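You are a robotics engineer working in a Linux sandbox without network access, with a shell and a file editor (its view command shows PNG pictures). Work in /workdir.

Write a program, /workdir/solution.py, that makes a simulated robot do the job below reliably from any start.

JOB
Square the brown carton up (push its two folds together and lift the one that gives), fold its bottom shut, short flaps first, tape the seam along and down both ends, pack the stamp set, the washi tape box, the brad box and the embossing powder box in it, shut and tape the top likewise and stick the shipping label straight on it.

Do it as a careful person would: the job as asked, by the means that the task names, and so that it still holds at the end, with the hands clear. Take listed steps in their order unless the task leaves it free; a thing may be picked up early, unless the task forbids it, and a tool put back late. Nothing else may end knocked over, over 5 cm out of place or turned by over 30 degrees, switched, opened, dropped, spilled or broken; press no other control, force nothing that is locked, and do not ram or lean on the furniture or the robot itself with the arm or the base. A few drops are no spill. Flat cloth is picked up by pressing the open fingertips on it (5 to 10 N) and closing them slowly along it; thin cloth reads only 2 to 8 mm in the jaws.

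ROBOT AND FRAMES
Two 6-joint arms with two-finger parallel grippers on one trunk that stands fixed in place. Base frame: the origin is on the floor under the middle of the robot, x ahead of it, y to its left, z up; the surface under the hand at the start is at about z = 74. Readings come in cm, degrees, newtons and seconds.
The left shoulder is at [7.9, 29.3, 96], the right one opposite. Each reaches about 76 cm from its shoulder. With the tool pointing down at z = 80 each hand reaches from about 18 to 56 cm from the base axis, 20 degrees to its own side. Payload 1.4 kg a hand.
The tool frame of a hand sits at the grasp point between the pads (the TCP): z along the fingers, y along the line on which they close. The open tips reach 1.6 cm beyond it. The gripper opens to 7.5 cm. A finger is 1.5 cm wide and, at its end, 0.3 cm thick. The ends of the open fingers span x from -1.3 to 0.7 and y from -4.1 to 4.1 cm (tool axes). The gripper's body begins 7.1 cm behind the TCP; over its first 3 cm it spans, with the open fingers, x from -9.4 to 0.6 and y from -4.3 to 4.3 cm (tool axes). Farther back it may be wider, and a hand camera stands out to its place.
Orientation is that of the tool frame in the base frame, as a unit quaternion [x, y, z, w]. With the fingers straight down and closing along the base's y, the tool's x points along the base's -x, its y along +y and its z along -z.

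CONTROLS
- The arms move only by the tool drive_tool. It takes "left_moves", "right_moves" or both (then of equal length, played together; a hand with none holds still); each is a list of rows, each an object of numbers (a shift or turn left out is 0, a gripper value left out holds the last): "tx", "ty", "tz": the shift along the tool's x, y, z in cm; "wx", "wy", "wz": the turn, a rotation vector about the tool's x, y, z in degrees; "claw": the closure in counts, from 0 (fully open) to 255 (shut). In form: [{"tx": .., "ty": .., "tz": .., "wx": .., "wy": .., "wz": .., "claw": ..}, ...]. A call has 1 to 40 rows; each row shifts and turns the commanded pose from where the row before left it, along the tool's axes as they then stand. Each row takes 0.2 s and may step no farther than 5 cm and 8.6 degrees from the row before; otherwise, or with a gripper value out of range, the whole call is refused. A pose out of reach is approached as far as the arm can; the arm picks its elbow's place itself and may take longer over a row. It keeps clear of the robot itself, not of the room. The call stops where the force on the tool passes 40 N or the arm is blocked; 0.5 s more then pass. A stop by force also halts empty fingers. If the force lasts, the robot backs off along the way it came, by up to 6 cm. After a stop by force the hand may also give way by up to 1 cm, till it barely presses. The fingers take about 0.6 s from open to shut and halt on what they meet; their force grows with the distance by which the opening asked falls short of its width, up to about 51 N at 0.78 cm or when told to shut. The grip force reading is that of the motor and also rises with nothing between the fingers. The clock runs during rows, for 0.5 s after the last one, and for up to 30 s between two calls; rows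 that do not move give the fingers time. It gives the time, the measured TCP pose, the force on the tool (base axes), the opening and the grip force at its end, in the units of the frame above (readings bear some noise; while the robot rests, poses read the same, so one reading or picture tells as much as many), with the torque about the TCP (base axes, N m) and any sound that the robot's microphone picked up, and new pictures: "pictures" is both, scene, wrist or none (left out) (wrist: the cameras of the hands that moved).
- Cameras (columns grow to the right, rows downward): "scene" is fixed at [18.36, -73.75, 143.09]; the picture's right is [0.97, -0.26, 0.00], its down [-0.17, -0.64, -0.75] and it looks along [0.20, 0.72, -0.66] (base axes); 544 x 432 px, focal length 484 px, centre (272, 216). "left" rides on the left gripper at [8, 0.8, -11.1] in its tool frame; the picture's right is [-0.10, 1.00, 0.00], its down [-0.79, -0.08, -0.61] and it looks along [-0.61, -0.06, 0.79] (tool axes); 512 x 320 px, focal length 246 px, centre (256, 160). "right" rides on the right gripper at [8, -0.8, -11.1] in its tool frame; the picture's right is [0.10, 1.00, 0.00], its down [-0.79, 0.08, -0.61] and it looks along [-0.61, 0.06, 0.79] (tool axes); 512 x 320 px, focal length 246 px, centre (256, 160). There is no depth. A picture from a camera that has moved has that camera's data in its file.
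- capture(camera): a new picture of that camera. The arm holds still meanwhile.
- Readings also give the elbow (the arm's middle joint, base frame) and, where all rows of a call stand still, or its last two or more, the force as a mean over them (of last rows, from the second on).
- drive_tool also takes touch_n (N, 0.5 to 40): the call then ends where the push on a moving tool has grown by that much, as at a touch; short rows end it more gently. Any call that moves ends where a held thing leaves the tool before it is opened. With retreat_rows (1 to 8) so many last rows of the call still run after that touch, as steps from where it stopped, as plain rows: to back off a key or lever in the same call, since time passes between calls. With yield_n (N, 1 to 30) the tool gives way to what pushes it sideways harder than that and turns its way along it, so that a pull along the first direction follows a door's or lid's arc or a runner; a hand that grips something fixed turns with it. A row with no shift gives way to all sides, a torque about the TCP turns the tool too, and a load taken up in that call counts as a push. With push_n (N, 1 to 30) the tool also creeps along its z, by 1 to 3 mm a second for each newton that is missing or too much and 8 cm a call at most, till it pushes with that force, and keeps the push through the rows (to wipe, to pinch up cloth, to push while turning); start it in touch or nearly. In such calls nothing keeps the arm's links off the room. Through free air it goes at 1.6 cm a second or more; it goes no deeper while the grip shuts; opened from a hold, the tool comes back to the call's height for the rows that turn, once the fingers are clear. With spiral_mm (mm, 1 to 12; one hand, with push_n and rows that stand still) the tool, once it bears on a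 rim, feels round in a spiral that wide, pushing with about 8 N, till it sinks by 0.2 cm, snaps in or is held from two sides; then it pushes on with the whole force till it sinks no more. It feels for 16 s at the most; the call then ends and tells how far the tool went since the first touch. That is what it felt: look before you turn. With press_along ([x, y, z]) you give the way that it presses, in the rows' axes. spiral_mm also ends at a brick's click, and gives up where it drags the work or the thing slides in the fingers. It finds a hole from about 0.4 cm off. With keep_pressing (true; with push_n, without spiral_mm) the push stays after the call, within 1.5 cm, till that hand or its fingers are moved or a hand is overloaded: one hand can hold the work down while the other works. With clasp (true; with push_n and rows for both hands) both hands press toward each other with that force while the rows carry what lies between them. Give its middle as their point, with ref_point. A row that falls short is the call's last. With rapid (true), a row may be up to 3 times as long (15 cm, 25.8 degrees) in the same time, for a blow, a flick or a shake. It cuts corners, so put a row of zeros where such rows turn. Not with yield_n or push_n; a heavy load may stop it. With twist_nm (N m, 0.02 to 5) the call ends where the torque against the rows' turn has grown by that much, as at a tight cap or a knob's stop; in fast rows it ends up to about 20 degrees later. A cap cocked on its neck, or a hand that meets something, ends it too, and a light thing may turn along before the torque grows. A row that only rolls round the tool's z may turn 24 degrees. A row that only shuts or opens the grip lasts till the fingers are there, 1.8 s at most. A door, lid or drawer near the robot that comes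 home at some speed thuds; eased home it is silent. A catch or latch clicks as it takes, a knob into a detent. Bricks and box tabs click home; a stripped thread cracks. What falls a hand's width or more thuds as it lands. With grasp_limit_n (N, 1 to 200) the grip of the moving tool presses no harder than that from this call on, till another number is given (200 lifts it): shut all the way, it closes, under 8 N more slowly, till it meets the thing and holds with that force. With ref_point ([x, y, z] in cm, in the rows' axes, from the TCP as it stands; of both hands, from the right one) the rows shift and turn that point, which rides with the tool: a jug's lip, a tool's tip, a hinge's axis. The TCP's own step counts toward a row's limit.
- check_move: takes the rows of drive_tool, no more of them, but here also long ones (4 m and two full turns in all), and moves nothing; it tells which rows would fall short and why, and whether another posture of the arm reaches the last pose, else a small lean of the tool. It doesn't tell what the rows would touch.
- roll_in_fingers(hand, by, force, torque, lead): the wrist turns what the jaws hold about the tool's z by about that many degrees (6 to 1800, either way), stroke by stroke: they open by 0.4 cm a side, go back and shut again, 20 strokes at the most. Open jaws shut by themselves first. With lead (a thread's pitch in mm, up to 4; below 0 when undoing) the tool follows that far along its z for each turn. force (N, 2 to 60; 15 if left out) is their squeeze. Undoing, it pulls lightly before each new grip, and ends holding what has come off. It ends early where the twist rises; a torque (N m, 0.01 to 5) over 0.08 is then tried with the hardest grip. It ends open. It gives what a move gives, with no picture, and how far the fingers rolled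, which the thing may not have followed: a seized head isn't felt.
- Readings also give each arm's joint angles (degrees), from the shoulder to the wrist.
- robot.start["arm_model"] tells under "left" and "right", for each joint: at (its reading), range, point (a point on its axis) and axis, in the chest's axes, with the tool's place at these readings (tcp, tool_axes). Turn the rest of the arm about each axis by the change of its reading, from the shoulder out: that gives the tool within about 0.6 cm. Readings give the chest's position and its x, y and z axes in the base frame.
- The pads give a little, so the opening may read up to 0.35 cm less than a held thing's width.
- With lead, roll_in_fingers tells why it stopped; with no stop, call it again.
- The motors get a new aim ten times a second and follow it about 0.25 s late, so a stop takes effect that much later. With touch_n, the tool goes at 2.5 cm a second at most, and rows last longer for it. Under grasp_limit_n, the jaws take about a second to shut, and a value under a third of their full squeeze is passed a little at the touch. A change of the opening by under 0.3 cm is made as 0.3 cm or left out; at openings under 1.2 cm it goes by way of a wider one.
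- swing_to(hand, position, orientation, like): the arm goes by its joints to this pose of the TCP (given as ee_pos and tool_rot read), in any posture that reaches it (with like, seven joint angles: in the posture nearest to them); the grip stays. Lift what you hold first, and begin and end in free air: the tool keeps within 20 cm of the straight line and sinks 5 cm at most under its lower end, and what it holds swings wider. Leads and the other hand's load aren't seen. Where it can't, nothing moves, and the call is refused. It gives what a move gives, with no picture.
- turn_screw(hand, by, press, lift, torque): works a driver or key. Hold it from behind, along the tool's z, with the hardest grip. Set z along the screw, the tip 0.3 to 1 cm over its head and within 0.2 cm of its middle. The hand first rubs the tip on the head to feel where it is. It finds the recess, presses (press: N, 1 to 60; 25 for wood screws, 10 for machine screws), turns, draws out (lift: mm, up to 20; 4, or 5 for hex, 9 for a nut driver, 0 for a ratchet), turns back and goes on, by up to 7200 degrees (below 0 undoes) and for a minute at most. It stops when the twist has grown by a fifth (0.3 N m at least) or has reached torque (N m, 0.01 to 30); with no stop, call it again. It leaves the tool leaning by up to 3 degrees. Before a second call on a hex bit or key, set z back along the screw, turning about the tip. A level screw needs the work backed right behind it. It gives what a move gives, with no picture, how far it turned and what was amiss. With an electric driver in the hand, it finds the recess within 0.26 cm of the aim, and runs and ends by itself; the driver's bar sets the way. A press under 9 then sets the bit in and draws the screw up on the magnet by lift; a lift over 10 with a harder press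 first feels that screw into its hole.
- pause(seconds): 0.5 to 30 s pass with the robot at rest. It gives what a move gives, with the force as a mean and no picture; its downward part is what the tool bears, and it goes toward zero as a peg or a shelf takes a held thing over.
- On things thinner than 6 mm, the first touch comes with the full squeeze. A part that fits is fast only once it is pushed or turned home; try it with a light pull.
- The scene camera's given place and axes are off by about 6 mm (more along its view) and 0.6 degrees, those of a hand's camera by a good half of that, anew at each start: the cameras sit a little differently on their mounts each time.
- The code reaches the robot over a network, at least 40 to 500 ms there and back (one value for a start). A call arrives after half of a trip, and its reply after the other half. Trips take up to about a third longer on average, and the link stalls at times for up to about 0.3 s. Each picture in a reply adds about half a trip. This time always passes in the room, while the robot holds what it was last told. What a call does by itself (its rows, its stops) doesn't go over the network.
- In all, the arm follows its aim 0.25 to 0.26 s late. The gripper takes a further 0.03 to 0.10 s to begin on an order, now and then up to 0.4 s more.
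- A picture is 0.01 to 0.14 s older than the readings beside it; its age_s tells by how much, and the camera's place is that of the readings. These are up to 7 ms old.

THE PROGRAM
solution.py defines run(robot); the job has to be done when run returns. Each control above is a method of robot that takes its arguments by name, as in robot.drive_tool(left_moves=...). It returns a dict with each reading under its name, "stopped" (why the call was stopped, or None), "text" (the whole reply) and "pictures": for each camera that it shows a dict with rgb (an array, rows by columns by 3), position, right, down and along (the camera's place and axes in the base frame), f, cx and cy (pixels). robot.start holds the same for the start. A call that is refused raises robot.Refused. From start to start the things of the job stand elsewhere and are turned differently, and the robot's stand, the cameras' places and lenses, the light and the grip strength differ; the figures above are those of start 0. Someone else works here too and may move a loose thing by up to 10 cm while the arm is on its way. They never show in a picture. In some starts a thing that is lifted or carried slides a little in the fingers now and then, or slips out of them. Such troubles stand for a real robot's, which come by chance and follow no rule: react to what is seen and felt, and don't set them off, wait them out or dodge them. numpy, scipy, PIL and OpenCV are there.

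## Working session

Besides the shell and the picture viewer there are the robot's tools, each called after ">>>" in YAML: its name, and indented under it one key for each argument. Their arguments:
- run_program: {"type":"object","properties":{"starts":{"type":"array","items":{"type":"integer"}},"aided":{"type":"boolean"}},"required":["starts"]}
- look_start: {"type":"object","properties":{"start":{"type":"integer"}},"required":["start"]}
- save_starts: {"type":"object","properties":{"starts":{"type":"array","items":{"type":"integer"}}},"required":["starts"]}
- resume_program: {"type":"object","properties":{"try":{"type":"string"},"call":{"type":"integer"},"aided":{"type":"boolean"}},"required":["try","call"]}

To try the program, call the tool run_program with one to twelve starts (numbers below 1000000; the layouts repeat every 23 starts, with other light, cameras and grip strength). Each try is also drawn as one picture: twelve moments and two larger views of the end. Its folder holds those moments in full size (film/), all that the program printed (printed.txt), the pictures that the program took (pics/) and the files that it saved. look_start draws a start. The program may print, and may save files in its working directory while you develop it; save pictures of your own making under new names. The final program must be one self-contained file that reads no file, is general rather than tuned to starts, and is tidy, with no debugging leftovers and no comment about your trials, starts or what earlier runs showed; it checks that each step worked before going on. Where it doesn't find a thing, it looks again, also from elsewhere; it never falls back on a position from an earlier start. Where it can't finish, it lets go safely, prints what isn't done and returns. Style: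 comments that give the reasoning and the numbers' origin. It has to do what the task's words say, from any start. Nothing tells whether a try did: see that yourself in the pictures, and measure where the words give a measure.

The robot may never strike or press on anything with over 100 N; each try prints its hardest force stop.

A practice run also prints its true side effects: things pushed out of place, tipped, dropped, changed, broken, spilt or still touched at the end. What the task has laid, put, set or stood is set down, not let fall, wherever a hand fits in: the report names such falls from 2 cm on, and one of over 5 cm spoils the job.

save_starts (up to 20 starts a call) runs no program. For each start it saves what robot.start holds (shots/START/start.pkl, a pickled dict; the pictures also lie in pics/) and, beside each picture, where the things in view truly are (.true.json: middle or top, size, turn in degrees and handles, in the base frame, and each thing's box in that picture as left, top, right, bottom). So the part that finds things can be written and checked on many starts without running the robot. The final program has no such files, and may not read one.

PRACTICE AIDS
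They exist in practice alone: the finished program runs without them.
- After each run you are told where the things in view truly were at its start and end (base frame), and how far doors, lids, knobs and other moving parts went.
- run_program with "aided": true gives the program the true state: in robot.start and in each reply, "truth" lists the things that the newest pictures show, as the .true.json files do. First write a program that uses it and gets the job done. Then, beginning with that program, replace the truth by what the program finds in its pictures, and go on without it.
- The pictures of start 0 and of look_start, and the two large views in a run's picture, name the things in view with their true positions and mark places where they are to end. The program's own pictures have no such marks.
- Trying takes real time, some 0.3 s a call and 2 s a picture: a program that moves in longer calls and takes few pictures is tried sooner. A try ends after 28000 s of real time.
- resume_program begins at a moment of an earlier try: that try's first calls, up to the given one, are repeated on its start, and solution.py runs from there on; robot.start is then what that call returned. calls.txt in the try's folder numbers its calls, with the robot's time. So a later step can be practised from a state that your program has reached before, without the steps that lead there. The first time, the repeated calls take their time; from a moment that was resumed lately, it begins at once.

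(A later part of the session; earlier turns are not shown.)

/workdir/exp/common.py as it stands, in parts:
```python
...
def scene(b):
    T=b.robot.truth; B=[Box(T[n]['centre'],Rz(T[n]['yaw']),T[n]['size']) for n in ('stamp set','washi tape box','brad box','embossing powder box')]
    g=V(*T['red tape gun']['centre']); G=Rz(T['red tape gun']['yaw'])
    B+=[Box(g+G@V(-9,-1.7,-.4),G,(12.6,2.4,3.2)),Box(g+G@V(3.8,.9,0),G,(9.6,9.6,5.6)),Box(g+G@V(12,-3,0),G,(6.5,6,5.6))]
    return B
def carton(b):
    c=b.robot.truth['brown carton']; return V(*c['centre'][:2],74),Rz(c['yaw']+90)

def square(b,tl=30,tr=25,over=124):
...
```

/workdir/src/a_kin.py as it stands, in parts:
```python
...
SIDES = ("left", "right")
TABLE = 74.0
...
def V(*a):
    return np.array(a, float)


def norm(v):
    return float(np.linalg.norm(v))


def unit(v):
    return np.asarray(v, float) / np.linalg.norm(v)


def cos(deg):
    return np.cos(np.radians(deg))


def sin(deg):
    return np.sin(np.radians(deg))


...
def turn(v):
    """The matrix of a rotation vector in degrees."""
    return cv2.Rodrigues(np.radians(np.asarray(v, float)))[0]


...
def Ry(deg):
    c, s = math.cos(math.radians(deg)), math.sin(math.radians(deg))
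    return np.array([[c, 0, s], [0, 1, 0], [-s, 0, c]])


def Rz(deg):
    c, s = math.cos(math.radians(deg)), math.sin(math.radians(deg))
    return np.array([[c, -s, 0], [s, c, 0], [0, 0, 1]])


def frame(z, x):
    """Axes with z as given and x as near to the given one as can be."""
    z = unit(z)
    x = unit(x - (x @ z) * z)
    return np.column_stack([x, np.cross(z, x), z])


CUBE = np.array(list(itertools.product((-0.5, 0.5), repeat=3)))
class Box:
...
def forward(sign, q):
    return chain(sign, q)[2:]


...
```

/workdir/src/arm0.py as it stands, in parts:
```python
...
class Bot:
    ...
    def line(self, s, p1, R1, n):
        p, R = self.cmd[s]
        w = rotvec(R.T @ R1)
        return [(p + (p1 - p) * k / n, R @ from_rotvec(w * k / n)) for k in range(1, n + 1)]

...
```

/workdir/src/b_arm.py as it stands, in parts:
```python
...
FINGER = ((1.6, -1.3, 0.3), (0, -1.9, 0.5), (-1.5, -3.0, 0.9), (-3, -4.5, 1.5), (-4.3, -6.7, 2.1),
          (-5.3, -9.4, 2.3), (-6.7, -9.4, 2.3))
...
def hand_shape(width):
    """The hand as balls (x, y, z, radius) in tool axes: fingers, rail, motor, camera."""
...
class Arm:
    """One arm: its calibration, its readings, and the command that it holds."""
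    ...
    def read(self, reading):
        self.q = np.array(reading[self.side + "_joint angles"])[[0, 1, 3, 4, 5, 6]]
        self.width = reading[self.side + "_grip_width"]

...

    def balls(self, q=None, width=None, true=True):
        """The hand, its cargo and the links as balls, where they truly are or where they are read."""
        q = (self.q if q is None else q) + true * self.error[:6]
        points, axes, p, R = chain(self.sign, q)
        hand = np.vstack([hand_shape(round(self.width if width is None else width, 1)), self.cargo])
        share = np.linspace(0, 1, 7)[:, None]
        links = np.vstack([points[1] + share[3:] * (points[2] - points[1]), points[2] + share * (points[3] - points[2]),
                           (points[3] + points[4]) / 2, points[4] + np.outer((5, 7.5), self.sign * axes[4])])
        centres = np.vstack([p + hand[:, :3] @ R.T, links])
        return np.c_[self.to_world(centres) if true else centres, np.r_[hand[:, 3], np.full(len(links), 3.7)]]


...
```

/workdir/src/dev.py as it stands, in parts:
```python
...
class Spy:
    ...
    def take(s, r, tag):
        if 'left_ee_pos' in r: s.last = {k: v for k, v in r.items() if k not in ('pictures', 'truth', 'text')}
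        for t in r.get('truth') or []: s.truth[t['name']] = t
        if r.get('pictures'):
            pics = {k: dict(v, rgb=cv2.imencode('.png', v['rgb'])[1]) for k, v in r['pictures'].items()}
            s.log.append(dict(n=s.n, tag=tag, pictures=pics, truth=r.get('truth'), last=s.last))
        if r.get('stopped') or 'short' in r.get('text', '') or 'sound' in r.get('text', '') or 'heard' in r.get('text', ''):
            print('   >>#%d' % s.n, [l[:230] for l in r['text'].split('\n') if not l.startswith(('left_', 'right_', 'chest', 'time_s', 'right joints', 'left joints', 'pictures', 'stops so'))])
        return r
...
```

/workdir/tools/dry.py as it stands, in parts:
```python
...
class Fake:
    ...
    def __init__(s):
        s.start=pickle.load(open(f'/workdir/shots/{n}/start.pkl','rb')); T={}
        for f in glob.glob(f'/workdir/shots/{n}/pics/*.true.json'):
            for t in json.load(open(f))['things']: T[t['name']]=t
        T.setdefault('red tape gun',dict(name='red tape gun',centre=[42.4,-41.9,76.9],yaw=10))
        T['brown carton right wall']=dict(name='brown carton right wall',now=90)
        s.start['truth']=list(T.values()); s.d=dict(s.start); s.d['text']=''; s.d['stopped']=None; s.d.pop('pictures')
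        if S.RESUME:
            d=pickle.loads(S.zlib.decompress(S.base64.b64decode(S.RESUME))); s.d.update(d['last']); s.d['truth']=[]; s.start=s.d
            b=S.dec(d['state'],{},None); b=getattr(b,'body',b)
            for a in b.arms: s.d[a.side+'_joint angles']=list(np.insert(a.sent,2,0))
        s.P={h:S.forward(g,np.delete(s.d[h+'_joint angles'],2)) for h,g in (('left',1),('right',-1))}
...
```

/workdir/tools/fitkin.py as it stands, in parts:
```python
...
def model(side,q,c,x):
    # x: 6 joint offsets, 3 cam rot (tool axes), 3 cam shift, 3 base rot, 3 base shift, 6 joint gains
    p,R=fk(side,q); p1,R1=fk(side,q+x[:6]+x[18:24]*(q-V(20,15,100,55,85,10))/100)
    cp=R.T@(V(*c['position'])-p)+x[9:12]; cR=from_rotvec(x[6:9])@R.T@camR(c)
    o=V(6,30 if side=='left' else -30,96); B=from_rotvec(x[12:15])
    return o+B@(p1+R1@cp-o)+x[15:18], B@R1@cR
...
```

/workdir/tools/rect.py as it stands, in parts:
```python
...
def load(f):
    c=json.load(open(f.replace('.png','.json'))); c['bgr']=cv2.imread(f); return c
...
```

View /workdir/v/a.png

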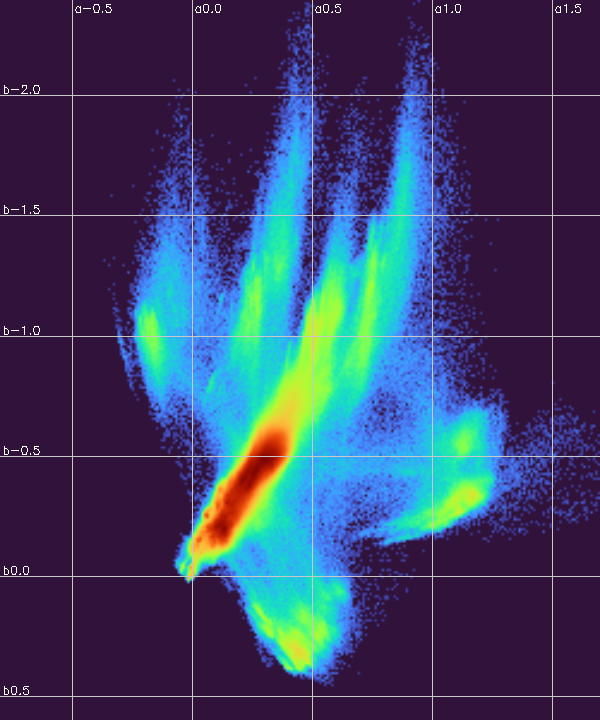

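```bash
cd /workdir; cat > src/c_things.py <<'E'


# -------------------------------------------------------------------- things

# Sizes in cm of the four boxes, in the order in which they are packed.
GOODS = {"stamp set": (7.8, 4.8, 3.0), "washi tape box": (7.2, 4.6, 3.8), "brad box": (6.4, 4.2, 2.4),
         "embossing powder box": (6.8, 4.4, 3.4)}
# The tape gun's frame: x from the handle to the roller, y to the blade's side, z along the roll's axle.
ROLL, ROLLER, GUN_HEIGHT = V(3.8, 0.9, 0), V(14.1, -4.8, 0), 2.9
LABEL_HEIGHT = 7.5
# The carton between its creases: width, length, height; its flaps' reach and the card's thickness.
WIDTH, LENGTH, HEIGHT, FLAP, CARD = 14.0, 20.0, 9.6, 7.1, 0.35


def ring(centre, radius):
    angles = np.arange(0, 360, 15)
    return centre + radius * np.c_[cos(angles), sin(angles), 0 * angles]


class Thing:
    """A rigid thing: its pose, the convex one-coloured parts it is seen by, and the boxes it fills."""

    def __init__(self, name, height, parts, solids):
        self.name, self.height, self.parts, self.solids = name, height, parts, solids
        self.p = self.R = None

    def on_table(self, x):
        return V(x[0], x[1], TABLE + self.height), Rz(x[2])

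    def place(self):
        return V(*self.p[:2], heading(self.R))

    def boxes(self):
        return [Box(self.p + self.R @ V(*centre), self.R, size) for centre, size in self.solids]


def make_things():
    things = [Thing(name, size[2] / 2, [(name, CUBE * size)], [(O, size)]) for name, size in GOODS.items()]
    handle = V(-9.1, -1.7, 0) + CUBE * (12.5, 2.2, 3.0)
    things.append(Thing("tape gun", GUN_HEIGHT, [("red", ring(ROLL + 2.5 * Z, 3.65)), ("red", handle)],
                        [((-9, -1.7, 0), (12.6, 2.4, 3.2)), (ROLL, (9.8, 9.8, 5.6)), ((12, -3, 0), (6.5, 6, 5.6))]))
    things.append(Thing("label", LABEL_HEIGHT, [("white", CUBE * (11.4, 7.6, 0))],
                        [(O, (11.4, 7.6, 0.2)), ((2.6, 0, -3.8), (11.8, 12, 7.5))]))
    return {thing.name: thing for thing in things}


class Carton:
    """The carton's frame: x across, y along, z to the end in hand, from the middle of its four walls.

    Walls and flaps count +x, +y, -x, -y; flaps[0] are those at +z. Flap angles count inward from
    the wall's plane, and `shear` is the angle between the walls: 90 when it is square.
    """

    def __init__(self, p, R, shear=90.0):
        self.p, self.R, self.shear, self.flaps = p, R, shear, np.zeros((2, 4))

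    def panels(self):
        """The walls, then the flaps, in the card's middle: each a corner and its two sides."""
        across = WIDTH / 2 * V(sin(self.shear), -cos(self.shear), 0)
        corners = [i * across + j * LENGTH / 2 * Y for i, j in ((1, -1), (1, 1), (-1, 1), (-1, -1), (1, -1))]
        walls, flaps = [], [[], []]
        for k, (a, b) in enumerate(zip(corners, corners[1:])):
            along = unit(b - a)
            out = np.cross(along, Z)
            walls.append([a + out * CARD / 2 - HEIGHT / 2 * Z, b - a, HEIGHT * Z])
            slot = (0.1, 0.45)[k % 2] * along
            for end, up in enumerate((Z, -Z)):
                c, s = cos(self.flaps[end, k]), sin(self.flaps[end, k])
                hinge = a + slot + (HEIGHT / 2 - 0.4 * (k % 2)) * up
                flaps[end].append([hinge + (c * out + s * up) * CARD / 2, b - a - 2 * slot, FLAP * (c * up - s * out)])
        panels = np.array(walls + flaps[0] + flaps[1]) @ self.R.T
        panels[:, 0] += self.p
        return panels

    def boxes(self):
        return [Box(a + (u + v) / 2, frame(np.cross(u, v), u), (norm(u), norm(v), CARD)) for a, u, v in self.panels()]

    def edges(self):
        """The panels' edges cut into pieces of about 2 cm, and the panel that each belongs to."""
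        pieces, owners = [], []
        for k, (a, u, v) in enumerate(self.panels()):
            sides = [(a, v)] if k < 4 else [(a, v), (a + u, v), (a + v, u)]
            if k >= 4 and abs(self.flaps.flat[k - 4]) > 25:
                sides.append((a, u))
            for start, side in sides:
                cuts = start + np.linspace(0.03, 0.97, round(norm(side) / 2) + 1)[:, None] * side
                pieces += zip(cuts, cuts[1:])
                owners += [k] * (len(cuts) - 1)
        return np.array(pieces), np.array(owners)

    def hides(self, eye, points, owners):
        """Which of the points a panel other than their own hides from the eye."""
        hidden = np.zeros(len(points), bool)
        for k, (a, u, v) in enumerate(self.panels()):
            normal = unit(np.cross(u, v))
            share = ((a - points) @ normal) / ((eye - points) @ normal + 1e-9)
            hits = points + share[:, None] * (eye - points) - a - (u + v) / 2
            inside = (np.abs(hits @ unit(u)) < norm(u) / 2 - 0.25) & (np.abs(hits @ unit(v)) < norm(v) / 2 - 0.25)
            hidden |= inside & (share > 0.002) & (share < 1) & (owners != k)
        return hidden
E
cat > src/d_see.py <<'E'


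# -------------------------------------------------------------------- seeing

# Each colour is a polygon of (log red/green, log blue/green), which shadows hardly change.
COLOURS = {
    "stamp set": ((0.56, -0.68), (0.8, -0.72), (1.15, -1.2), (1.3, -3), (0.8, -3), (0.71, -1.4), (0.63, -1)),
    "washi tape box": ((0.15, 0.04), (0.8, -0.03), (0.9, 0.9), (0.15, 0.9)),
    "brad box": ((-0.6, -0.55), (0.04, -0.55), (0, -0.8), (0.12, -1.4), (0.2, -3), (-0.6, -3)),
    "embossing powder box": ((0.06, -0.72), (0.23, -0.72), (0.35, -1), (0.5, -1.5), (0.6, -3), (0.22, -3), (0.14, -1.4)),
    "red": ((0.66, -0.05), (2.5, -0.05), (2.5, -0.9), (1, -0.85), (0.66, -0.5)),
    "white": ((-0.2, 0.1), (0.12, 0.1), (0.19, -0.3), (-0.2, -0.3)),
}
SPOKES = ring(O, 1)[:, :2]
BEARINGS = 16  # directions in which edges are told apart


@functools.lru_cache(maxsize=None)
def colour_table():
    table = np.zeros((256, 256), np.uint8)
    for k, polygon in enumerate(COLOURS.values()):
        cv2.fillPoly(table, [np.round(40 * np.array(polygon) + 128).astype(np.int32)], k + 1)
    return table


class View:
    """One picture, with the way from the calibration to its camera's pose."""

    def __init__(self, picture, owner, arms):
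        self.owner, self.rgb, self.f = owner, np.asarray(picture["rgb"]), picture["f"]
        self.middle, self.size = V(picture["cx"], picture["cy"]) - 0.5, V(*self.rgb.shape[1::-1])
        u, _, v = np.linalg.svd(np.column_stack([picture[k] for k in ("right", "down", "along")]))
        self.mount = V(*picture["position"]), u @ v
        self.arms = {arm: (arm.q.copy(), arm.width, arm.cargo) for arm in arms}
        if owner in self.arms:
            p, R = forward(owner.sign, owner.q)
            self.mount = R.T @ (self.mount[0] - p), R.T @ self.mount[1]
        log = np.log(cv2.GaussianBlur(self.rgb.astype(np.float32), (0, 0), 0.7) + 4)
        chroma = np.clip(40 * (log[..., [0, 2]] - log[..., [1]]) + 128.5, 0, 255).astype(np.uint8)
        self.colours = colour_table()[chroma[..., 1], chroma[..., 0]]
        light = log.max(2)
        self.colours[light < np.where(self.colours == len(COLOURS), np.log(130), np.log(22))] = 0
        self.update()

    def pose(self, error):
        """The camera's true pose for these errors; their last six are its own turn and shift."""
        p, R = self.mount[0] + error[-3:], turn(error[-6:-3]) @ self.mount[1]
        if self.owner in self.arms:
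            o, Q = self.owner.pose(self.arms[self.owner][0], error)
            return o + Q @ p, Q @ R
        return p, R

    def update(self):
        """Take over the present calibration, and mask the picture's rim and the robot."""
        self.eye = self.pose(self.owner.error)
        mask = np.ones(self.rgb.shape[:2], np.uint8)
        mask[2:-2, 2:-2] = 0
        for arm, (q, width, cargo) in self.arms.items():
            p, R = arm.pose(q)
            slack = 0.15 if arm is self.owner else 0.9
            for side, pair in itertools.product((1, -1), zip(FINGER, FINGER[1:])):
                self.cover(mask, p + V(*[(x, side * (width / 2 + y), z) for z, back, thick in pair
                                         for x in (0.7 + slack, back - slack) for y in (-slack, thick + slack)]) @ R.T)
            balls = arm.balls(q, width, cargo=cargo[:0])
            balls = balls[(balls[:, 3] > 0) & (self.depth(balls[:, :3]) > balls[:, 3] + 3)]
            for ball, centre in zip(balls, self.project(balls[:, :3])):
                radius = (1.25 * ball[3] + slack) * self.f / self.depth(ball[:3])
                cv2.circle(mask, tuple(centre.astype(int).tolist()), int(radius), 1, -1)
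        if self.owner not in self.arms:
            for box in [Box((-4, 0, 84), np.eye(3), (40, 88, 4)), Box((7, -30, 98), np.eye(3), (11, 10, 26))]:
                self.cover(mask, box.corners())
        self.hidden = cv2.dilate(mask, np.ones((5, 5)))

    def cover(self, mask, points):
        if self.depth(points).min() > 1:
            cv2.fillConvexPoly(mask, cv2.convexHull(self.project(points).astype(np.int32)), 1)

    def depth(self, points):
        return (points - self.eye[0]) @ self.eye[1][:, 2]

    def project(self, points, eye=None):
        p, R = eye or self.eye
        d = (points - p) @ R
        return d[..., :2] / np.maximum(d[..., 2:], 1) * self.f + self.middle

    def on_plane(self, pixels, z):
        rays = np.insert((pixels - self.middle) / self.f, 2, 1, axis=-1) @ self.eye[1].T
        return self.eye[0] + rays * (z - self.eye[0][2]) / np.minimum(rays[..., 2:], -0.05)

    def sees(self, pixels):
        u, v = np.moveaxis(np.clip(pixels + 0.5, 0, self.size - 1).astype(int), -1, 0)
        return self.hidden[v, u] == 0

    def blobs(self, colour):
        """The convex outlines of the patches of a colour."""
        mask = (self.colours == list(COLOURS).index(colour) + 1).astype(np.uint8)
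        mask = cv2.morphologyEx(cv2.morphologyEx(mask, cv2.MORPH_OPEN, np.ones((3, 3))), cv2.MORPH_CLOSE, np.ones((3, 3)))
        contours = cv2.findContours(mask, cv2.RETR_EXTERNAL, cv2.CHAIN_APPROX_SIMPLE)[0]
        return [cv2.convexHull(c)[:, 0].astype(float) for c in contours if cv2.contourArea(c) > 25]

    def sight(self, colour, points, within):
        """The patch that best matches these points of a thing, no more than so many cm off."""
        if self.depth(points).min() < 4:
            return None
        pixels = self.project(points)
        expected, reach = area(pixels), within * self.f / self.depth(points).mean()
        found = []
        for blob in self.blobs(colour):
            tips = blob[np.argmax(blob @ SPOKES.T, axis=0)]
            valid, ratio = self.sees(tips), area(blob) / expected
            off = ((tips - pixels[np.argmax(pixels @ SPOKES.T, axis=0)]) * SPOKES).sum(1)[valid]
            if valid.sum() >= 8 and (0.55 if valid.all() else 0.25) < ratio < 1.7 and np.abs(off).max() < reach:
                found.append((np.abs(off).mean(), (tips * SPOKES).sum(1), valid))
        return Sight(self, colour, *min(found, key=lambda f: f[0])[1:]) if found else None

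    def ridges(self, blur):
        """For each bearing, how near a sharp straight edge is: 1 on it, 0 from `blur` pixels off."""
        if not hasattr(self, "_ridges"):
            log = np.log(self.rgb.astype(np.float32) + 12)
            channels = [log.mean(2), 0.7 * (log[..., 0] - log[..., 2])]
            y, x = np.mgrid[-8:9, -8:9]
            self._ridges = []
            for angle in np.arange(BEARINGS) * 180 / BEARINGS:
                t, n = x * cos(angle) + y * sin(angle), y * cos(angle) - x * sin(angle)
                # A narrow slope filter less a wide one: steps pass, wood grain and shadows do not.
                sharp, soft = (n * np.exp(-t * t / 28 - n * n / (2 * s * s)) for s in (0.9, 2.6))
                kernel = sharp / (sharp * n).sum() - 0.9 * soft / (soft * n).sum()
                steps = [(cv2.filter2D(c, -1, kernel), cv2.filter2D(c, -1, sharp)) for c in channels]
                step = np.sqrt(sum((a * (a * b > 0))**2 for a, b in steps))
                sides = [cv2.warpAffine(step, np.array([[1, 0, -k * sin(angle)], [0, 1, k * cos(angle)]]), step.shape[::-1])
                         for k in (1, -1)]
                ridge = (step >= np.maximum(*sides)) * np.clip((step - 0.006) / 0.02, 0, 1)
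                self._ridges.append((255 * ridge).astype(np.uint8))
        maps = []
        for ridge in self._ridges:
            for k in range(blur - 1):
                wider = cv2.dilate(ridge, cv2.getStructuringElement((cv2.MORPH_CROSS, cv2.MORPH_RECT)[k % 2], (3, 3)))
                ridge = cv2.max(ridge, cv2.subtract(wider, 255 // blur))
            maps.append(ridge)
        return np.array(maps)

    def along(self, maps, pieces):
        """How well each piece lies on an edge, from about -0.3 to 0.7; 0 where it is not in view."""
        a, b = np.moveaxis(self.project(pieces), -2, 0)
        d = b - a
        bearing = np.round(np.arctan2(d[..., 1], d[..., 0]) * BEARINGS / np.pi).astype(int) % BEARINGS
        u, v = np.moveaxis(np.clip((a + b + 1) / 2, 0, self.size - 1).astype(int), -1, 0)
        seen = (self.hidden[v, u] == 0) & (np.abs(d).max(-1) > 2)
        return (maps[bearing, v, u] / 255 - 0.3) * seen, seen


def area(pixels):
    return cv2.contourArea(cv2.convexHull(pixels.astype(np.float32))) + 1


class Sight:
    """How far a patch reaches along each of the spokes, and along which of them it is not cut off."""

    def __init__(self, view, colour, reach, valid):
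        self.view, self.colour, self.reach, self.valid = view, colour, reach, valid

    def misfit(self, points, eye=None):
        """In pixels; blur swells or shrinks a patch all round, so most of the mean does not count."""
        off = ((self.view.project(points, eye) @ SPOKES.T).max(0) - self.reach)[self.valid]
        return off - 0.8 * np.clip(off.mean(), -1.2, 1.2) * self.valid.mean()**2


def sights_of(thing, views, within, pose=None):
    p, R = pose or (thing.p, thing.R)
    found = [(view.sight(colour, p + points @ R.T, within), points) for view in views for colour, points in thing.parts]
    return [(sight, points) for sight, points in found if sight]


def fit_pose(sights, pose, x, spread):
    """The parameters of pose(x) that explain the sights, and the typical misfit left."""
    def misfits(y):
        p, R = pose(y)
        return np.concatenate([s.misfit(p + points @ R.T) for s, points in sights] + [(y - x) / spread])

    fit = least_squares(misfits, least_squares(misfits, x, loss="soft_l1").x, loss="cauchy", f_scale=1.5)
    return fit.x, np.percentile(np.abs(fit.fun[:-len(x)]), 75), fit.cost


def match_edges(views, pieces, pivot, reach, swing):
    """Slide and turn wire pieces (a set for each view) over the table until they lie on edges.

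    A coarse grid first, then ever finer ones round the best places. Gives x, y, turn and the share found.
    """
    step = 0.9
    places = np.array(list(itertools.product(*(np.arange(-n, n + 1) for n in
                                               np.ceil([reach / step, reach / step, swing / step / 4])))))
    places = places * step
    while True:
        scores, counts = np.zeros(len(places)), np.zeros(len(places))
        for view, ends in zip(views, pieces):
            maps = view.ridges(int(np.clip(2.4 + 1.1 * step * view.f / max(view.depth(pivot), 15), 3, 14)))
            for angle in np.unique(places[:, 2]):
                some = places[:, 2] == angle
                shifts = pivot + np.insert(places[some, :2], 2, 0, axis=1)
                score, seen = view.along(maps, (ends - pivot) @ Rz(4 * angle).T + shifts[:, None, None])
                scores[some] += score.sum(1)
                counts[some] += seen.sum(1)
        best = np.argsort(-scores)[:int(12 + 80 * step)]
        if step < 0.15:
            weights = np.exp((scores[best] - scores[best[0]]) / 1.5)
            weights *= np.abs(places[best] - places[best[0]]).max(1) < 0.4
            x, y, angle = weights @ places[best] / weights.sum()
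            return V(x, y, 0), 4 * angle, scores[best[0]], counts[best[0]]
        step /= 2
        around = step * np.array(list(itertools.product((-1, 0, 1), repeat=3)))
        places = np.unique(np.round(places[best, None] + around, 4).reshape(-1, 3), axis=0)


def carton_pieces(carton, views, panels=range(12)):
    pieces, owners = carton.edges()
    return [pieces[np.isin(owners, panels) & ~carton.hides(view.eye[0], pieces.mean(1), owners)] for view in views]
E
python - <<'E'
s=open('/workdir/src/a_kin.py').read()
s=s.replace('''def frame(z, x):''','''def heading(R):
    """The angle of the axes about the vertical, taken from their y."""
    return math.degrees(math.atan2(-R[0, 1], R[1, 1]))


def frame(z, x):''')
open('/workdir/src/a_kin.py','w').write(s)
s=open('/workdir/src/b_arm.py').read()
s=s.replace("def balls(self, q=None, width=None, true=True):","def balls(self, q=None, width=None, true=True, cargo=None):")
s=s.replace("hand = np.vstack([hand_shape(round(self.width if width is None else width, 1)), self.cargo])","hand = np.vstack([hand_shape(round(self.width if width is None else width, 1)),\n                          self.cargo if cargo is None else cargo])")
open('/workdir/src/b_arm.py','w').write(s)
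E
cat > tools/lib.py <<'E'
import glob,pickle,os,json
_s=''.join(open(f).read() for f in sorted(glob.glob('/workdir/src/[a-z]_*.py')))+open('/workdir/src/dev.py').read()
exec(compile(_s,'sol','exec'))
CAL13 = dict(left=[-0.01, -0.3, 1.18, 4.31, -0.23, -1.44, 0.42, -1.06, 0.0, 2.13, -0.26, -0.65, 0.01, 0.31, -0.09, -0.12, 0.24, -0.33],
 right=[-0.67, 1.7, 0.36, -6.15, -0.88, 1.88, -0.19, -2.0, -0.01, -3.01, -0.25, -0.1, 0.25, -0.13, -0.06, -0.1, 0.18, 0.11])
def arms(cal=None,n=13):
    st=pickle.load(open(f'/workdir/shots/{n}/start.pkl','rb')); A=[Arm(s,st) for s in SIDES]
    if cal:
        for a in A: a.error=V(*cal[a.side])
    return A
class Cam:
    def __init__(s): s.error=np.zeros(6)
def logviews(run,A,cam=None,start='*'):
    cam=cam or Cam()
    for e in pickle.load(open(glob.glob(f'/workdir/runs/{int(run):03d}_start{start}/log.pkl')[0],'rb')):
        for a in A: a.read(e['last'])
        for k,p in e['pictures'].items():
            v=View(dict(p,rgb=cv2.imdecode(p['rgb'],1)),dict(left=A[0],right=A[1],scene=cam)[k],A); v.n,v.cam,v.truth=e['n'],k,{t['name']:t for t in e['truth'] or []}
            yield v
def draw(v,pieces=(),things=(),s=1.0,text=''):
    im=v.rgb[...,::-1].copy(); im[v.hidden>0]=im[v.hidden>0]//2+np.array([60,0,0],'u1')
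    im=cv2.resize(im,None,fx=s,fy=s,interpolation=cv2.INTER_CUBIC if s>1 else cv2.INTER_AREA)
    P=lambda p: np.round(((v.project(p)+.5)*s-.5)*16).astype(int)
    for e in pieces: a,b=P(np.array([e[0]*.8+e[1]*.2,e[0]*.2+e[1]*.8])); cv2.line(im,tuple(a.tolist()),tuple(b.tolist()),(255,255,0),1,cv2.LINE_AA,4)
    for t in things:
        for c,pts in t.parts:
            if t.p is not None and v.depth(t.p)>5: cv2.polylines(im,[cv2.convexHull(P(t.p+pts@t.R.T).astype('i4'))],True,(255,255,0),1,cv2.LINE_AA,4)
    cv2.putText(im,text,(3,12),0,.42,(0,255,255),1); return im
def sheet(ims,cols=3,out='/workdir/v/a.png'):
    h=max(i.shape[0] for i in ims); w=max(i.shape[1] for i in ims); M=np.zeros(((len(ims)+cols-1)//cols*h,cols*w,3),'u1')
    for k,i in enumerate(ims): r,c=divmod(k,cols); M[r*h:r*h+i.shape[0],c*w:c*w+i.shape[1]]=i
    cv2.imwrite(out,M)
E
cat > /tmp/t.py <<'E'
exec(open('/workdir/tools/lib.py').read())
ims=[]
for n in range(23):
    st=pickle.load(open(f'/workdir/shots/{n}/start.pkl','rb')); A=[Arm(s,st) for s in SIDES]
    v=View(st['pictures']['scene'],Cam(),A); t0=time.time()
    c=Carton(V(42,-18,74.6),Ry(-90),2); 
    d,a,sc,cnt=match_edges([v],carton_pieces(c,[v]),c.p,20,36); c.p=c.p+d; c.R=Rz(a)@c.R
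    T={t['name']:t for t in json.load(open(f'/workdir/shots/{n}/pics/000_scene.true.json'))['things']}
    t=T.get('brown carton'); s=''
    if t: s=str(c.p[:2]-(V(*t['centre'][:2])+7*V(cos(t['yaw']),sin(t['yaw']))))+' %.1f'%(a-t['yaw']-90)
    print(n,c.p,'%.1f sc %.0f/%d %.1fs'%(a,sc,cnt,time.time()-t0),s)
    if n in (2,7,13): ims.append(draw(v,carton_pieces(c,[v])[0])); ims.append(cv2.cvtColor(v.ridges(1).max(0),cv2.COLOR_GRAY2BGR))
sheet(ims[::2]+ims[1::2])
E
python /tmp/t.py
```

```text
0 [ 32.11 -13.61  74.6 ] 10.1 sc 53/101 1.8s [-0.98  1.5 ] 1.1
1 [ 38.45 -27.7   74.6 ] 18.1 sc 61/113 1.8s [-1.72 -0.55] 0.1
2 [ 30.24 -20.89  74.6 ] 23.1 sc 52/88 1.9s 
3 [ 32.2  -15.51  74.6 ] 26.9 sc 35/67 1.7s [-0.29 -0.33] -1.1
4 [ 45.68 -24.51  74.6 ] -3.5 sc 53/99 1.7s [-1.45  0.38] -0.5
5 [ 42.68 -24.35  74.6 ] -1.8 sc 55/107 1.6s [0.18 3.45] -1.8
6 [ 33.99 -12.46  74.6 ] 9.0 sc 56/109 1.7s [ 0.47 -1.16] -1.0
7 [ 39.17 -25.12  74.6 ] 2.7 sc 55/111 1.7s 
8 [ 48.21 -28.09  74.6 ] 9.8 sc 56/109 1.7s [1.1  0.81] -0.2
9 [ 52.94 -23.25  74.6 ] 1.4 sc 58/109 1.7s [-0.08  0.75] 0.4
10 [50.   -9.16 74.6 ] 7.9 sc 55/109 1.7s [1.8  2.36] -1.1
11 [ 40.84 -23.76  74.6 ] 13.8 sc 54/104 1.7s [-1.07  0.91] -1.2
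12 [ 40.29 -23.15  74.6 ] -10.9 sc 58/116 1.6s 
13 [ 37.64 -14.73  74.6 ] -2.7 sc 58/113 1.6s [ 0.96 -1.44] -1.7
14 [ 45.61 -28.63  74.6 ] 0.4 sc 53/106 1.6s [ 0.31 -0.53] 0.4
15 [47.36 -8.29 74.6 ] -0.4 sc 38/69 1.6s [-0.14 -0.59] -0.4
16 [ 44.02 -22.57  74.6 ] -27.7 sc 53/109 1.6s [-1.29 -1.09] 0.3
17 [ 49.96 -19.61  74.6 ] 9.1 sc 69/115 1.6s [ 2.44 -0.92] -0.9
18 [ 46.25 -29.34  74.6 ] 2.1 sc 53/102 1.6s [ 0.1  -1.25] 0.1
19 [ 42.78 -23.83  74.6 ] 0.5 sc 64/109 1.6s 
20 [ 47.67 -14.8   74.6 ] -0.0 sc 52/109 1.6s [-0.3 -0.8] 1.0
21 [ 40.66 -12.33  74.6 ] 9.5 sc 48/109 1.5s [-1.15  0.97] -0.5
22 [ 47.12 -11.35  74.6 ] 0.0 sc 59/109 1.6s 
```

View /workdir/v/a.png

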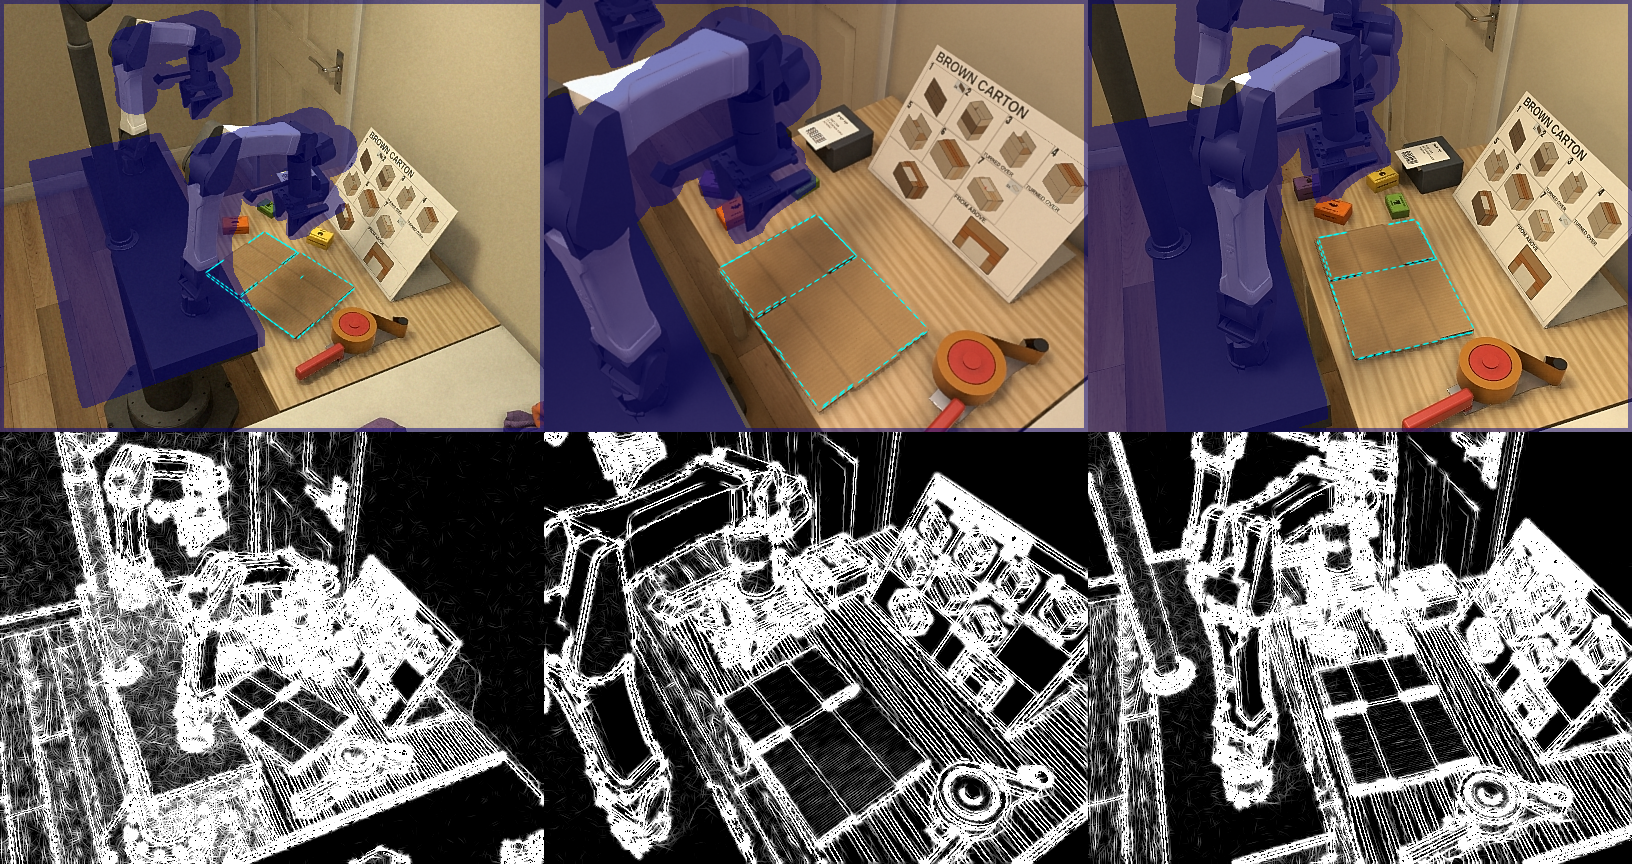

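```bash
cd /workdir; python - <<'E'
s=open('src/d_see.py').read()
a=s.index('        if not hasattr(self, "_ridges"):'); b=s.index('        maps = []\n')
s=s[:a]+'''        if not hasattr(self, "_ridges"):
            self._ridges = find_ridges(self.rgb)
'''+s[b:]
s=s.replace('''class View:''','''def find_ridges(rgb):
    """For each bearing, the crests of the brightness and colour steps that run that way (0 to 255)."""
    log = np.log(rgb.astype(np.float32) + 20)
    channels = [log.mean(2), 0.7 * (log[..., 0] - log[..., 2])]
    y, x = np.mgrid[-8:9, -8:9]
    angles, steps, ridges = np.arange(BEARINGS) * 180 / BEARINGS, [], []
    for angle in angles:
        t, n = x * cos(angle) + y * sin(angle), y * cos(angle) - x * sin(angle)
        kernel = n * np.exp(-t * t / 28 - n * n / 1.8)
        steps.append(cv2.magnitude(*(cv2.filter2D(c, -1, kernel / (kernel * n).sum()) for c in channels)))
    strongest = np.max(steps, axis=0)
    for angle, step in zip(angles, steps):
        def beside(image, by):
            return [cv2.warpAffine(image, np.array([[1, 0, -k * sin(angle)], [0, 1, k * cos(angle)]]), step.shape[::-1])
                    for k in (by, -by)]

        # Wood grain has more of the same on both sides; an edge of the card is plain on one side at least.
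        grain = np.minimum(*beside(cv2.GaussianBlur(step, (0, 0), 2.2), 7))
        crest = (step >= np.maximum(*beside(step, 1))) & (step > 0.7 * strongest)
        strength = np.maximum(step - 1.6 * grain - 0.002, 0)
        ridges.append((255 * crest * np.tanh(strength / 0.018)).astype(np.uint8))
    return ridges


class View:''')
s=s.replace("(maps[bearing, v, u] / 255 - 0.3) * seen","(maps[bearing, v, u] / 255 - 0.2) * seen").replace("from about -0.3 to 0.7","from -0.2 to 0.8")
open('src/d_see.py','w').write(s)
s=open('src/c_things.py').read()
s=s.replace('''            sides = [(a, v)] if k < 4 else [(a, v), (a + u, v), (a + v, u)]
            if k >= 4 and abs(self.flaps.flat[k - 4]) > 25:
                sides.append((a, u))
            for start, side in sides:''','''            for start, side in [(a, v)] if k < 4 else [(a, v), (a + u, v), (a + v, u), (a, u)]:''')
open('src/c_things.py','w').write(s)
E
python /tmp/t.py | awk '{printf "%s | ", $0; if (NR%2==0) print ""}' | sed 's/74.6 //g'
cat >> tools/lib.py <<'E'
def truecarton(T):
    """carton pose from truth (z = end of bottom flaps)"""
    c=lambda n:V(*T['brown carton '+n]['centre'])
    l,r=c('left wall'),c('right wall'); y=unit(l-r); z=V(*T['brown carton right wall']['axis']); z=unit(z)
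    p=(l+r)/2
    if (c('left bottom flap')-p)@z<0: z=-z
    if y[1]<0: y=-y
    y=unit(y-(y@z)*z); return p,np.column_stack([np.cross(y,z),y,z])
E
cat > /tmp/t2.py <<'E'
exec(open('/workdir/tools/lib.py').read())
A=arms(CAL13); ims=[]; T={}
for run,ns in ((34,(29,32,33,46)),(37,(58,79)),(48,(88,100,114,116,126))):
  for v in logviews(run,A):
    T.update(v.truth)
    if v.n not in ns: continue
    p,R=truecarton(T); ang={k[13:]:t['now'] for k,t in T.items() if 'now' in t}
    c=Carton(p,R,ang['right wall'])
    for e,end in enumerate(('bottom','top')): c.flaps[e]=[ang.get(f'{s} {end} flap',0) for s in ('back','left','front','right')]
    c0=c.p.copy(); c.p=c.p+V(3,-2,0); c.R=Rz(6)@c.R; tot=0
    for reach,sw in ((8,20),(1,4)):
        d,a,sc,cnt=match_edges([v],carton_pieces(c,[v]),c.p,reach,sw); c.p=c.p+d; c.R=Rz(a)@c.R; tot+=a
    print(run,v.n,v.cam,c0,c.p-c0,'%.1f sc %.0f/%d'%(tot+6,sc,cnt),c.shear,c.flaps.ravel())
    ims.append(draw(v,carton_pieces(c,[v])[0],text=f'{run} {v.n}')[-330:,-512:])
ims.append(cv2.cvtColor(v.ridges(1).max(0),cv2.COLOR_GRAY2BGR))
sheet(ims)
E
python /tmp/t2.py
```

```text
0 [ 32.18 -14.19  ] 9.9 sc 76/147 1.8s [-0.91  0.93] 0.9 | 1 [ 38.41 -27.73  ] 18.0 sc 86/157 1.7s [-1.76 -0.57] 0.0 | 
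2 [ 30.52 -20.72  ] 22.9 sc 77/130 1.7s  | 3 [ 32.24 -15.5   ] 26.8 sc 49/91 1.6s [-0.25 -0.32] -1.2 | 
4 [ 45.79 -24.87  ] -3.7 sc 70/139 1.6s [-1.35  0.02] -0.7 | 5 [ 42.76 -24.62  ] -0.6 sc 82/153 1.6s [0.26 3.18] -0.6 | 
6 [ 33.78 -12.45  ] 9.1 sc 71/153 1.6s [ 0.27 -1.15] -0.9 | 7 [ 38.91 -25.38  ] 3.1 sc 78/157 1.6s  | 
8 [ 48.21 -28.08  ] 10.0 sc 80/153 1.6s [1.1  0.81] -0.0 | 9 [ 53.   -23.76  ] 1.2 sc 78/154 1.6s [-0.02  0.24] 0.2 | 
10 [49.92 -9.73 ] 7.4 sc 69/155 1.6s [1.73 1.78] -1.6 | 11 [ 40.87 -23.75  ] 13.7 sc 74/141 1.6s [-1.04  0.91] -1.3 | 
12 [ 40.11 -23.65  ] -10.8 sc 83/159 1.6s  | 13 [ 37.51 -14.57  ] -1.8 sc 78/157 1.7s [ 0.83 -1.27] -0.8 | 
14 [ 45.82 -28.99  ] 0.4 sc 81/151 1.7s [ 0.52 -0.89] 0.4 | 15 [47.37 -7.89 ] -0.3 sc 53/98 1.6s [-0.13 -0.19] -0.3 | 
16 [ 44.   -22.59  ] -28.0 sc 72/155 1.7s [-1.32 -1.11] -0.0 | 17 [ 50.11 -19.61  ] 8.9 sc 92/160 1.7s [ 2.59 -0.92] -1.1 | 
18 [ 46.37 -28.85  ] 2.0 sc 78/144 1.7s [ 0.23 -0.76] 0.0 | 19 [ 42.84 -23.83  ] 0.4 sc 84/155 1.8s  | 
20 [ 47.8  -14.78  ] 0.3 sc 79/154 1.7s [-0.17 -0.78] 1.3 | 21 [ 40.82 -12.91  ] 9.2 sc 65/152 1.6s [-1.    0.38] -0.8 | 
22 [ 47.19 -11.8   ] -0.2 sc 77/155 1.7s  | 34 29 scene [ 37.5  -14.55  81.35] [ 1.01 -1.18  0.  ] -0.9 sc 31/67 84.5 [ 0.   0.   0.  -0.  -0.4  1.4  0.  -0. ]
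34 32 left [ 37.5  -14.4   81.35] [-0.9  -0.13  0.  ] 0.1 sc 13/34 84.6 [ 0.   0.   0.  -0.  -0.4  1.4  0.  -0. ]
34 33 right [ 37.5  -14.4   81.35] [11.42  1.28  0.  ] 20.2 sc 15/171 84.6 [ 0.   0.   0.  -0.  -0.4  1.4  0.  -0. ]
34 46 scene [ 36.  -11.4  85.9] [ 0.37 -1.65  0.  ] -0.8 sc 22/37 86.7 [ 0.   0.   0.  -0.  -0.4  1.4  0.3 -0. ]
37 58 right [ 35.95 -11.2   85.9 ] [-0.58 -0.68  0.  ] -1.1 sc 21/48 87.3 [ -1.5 151.7  -1.5 152.9  -0.4   1.4   0.4  -0. ]
37 79 right [ 35.85 -10.8   85.9 ] [-0.64 -0.67  0.  ] -1.2 sc 58/142 88.8 [-1.4 99.9 -1.4 98.7 -0.4  1.3  1.  -0. ]
48 88 left [ 36.3 -10.8  85.9] [-0.31 -0.36  0.  ] -1.2 sc 29/80 87.2 [14.2 99.8 18.4 98.7  0.1  1.3  0.9 -0. ]
48 100 left [ 36.   -10.85  85.9 ] [-0.6  -0.28  0.  ] -0.2 sc 28/88 87.2 [37.7 99.8 58.7 98.7 -2.   1.3  3.1 -0. ]
48 114 left [ 35.95 -10.85  85.9 ] [-0.68  0.01  0.  ] -0.4 sc 19/49 87.2 [69.2 99.8 90.6 98.7 -1.6  1.3  3.3 -0. ]
48 116 scene [ 36.   -10.85  85.9 ] [ 0.55 -1.69  0.  ] -0.3 sc 50/96 87.2 [69.4 99.8 90.6 98.7 -1.3  1.3  3.  -0. ]
48 126 left [ 35.25 -10.8   85.9 ] [0.15 1.26 0.  ] -1.7 sc 12/51 87.2 [85.4 99.8 89.4 98.7 -1.5  1.3  4.  -0. ]
```

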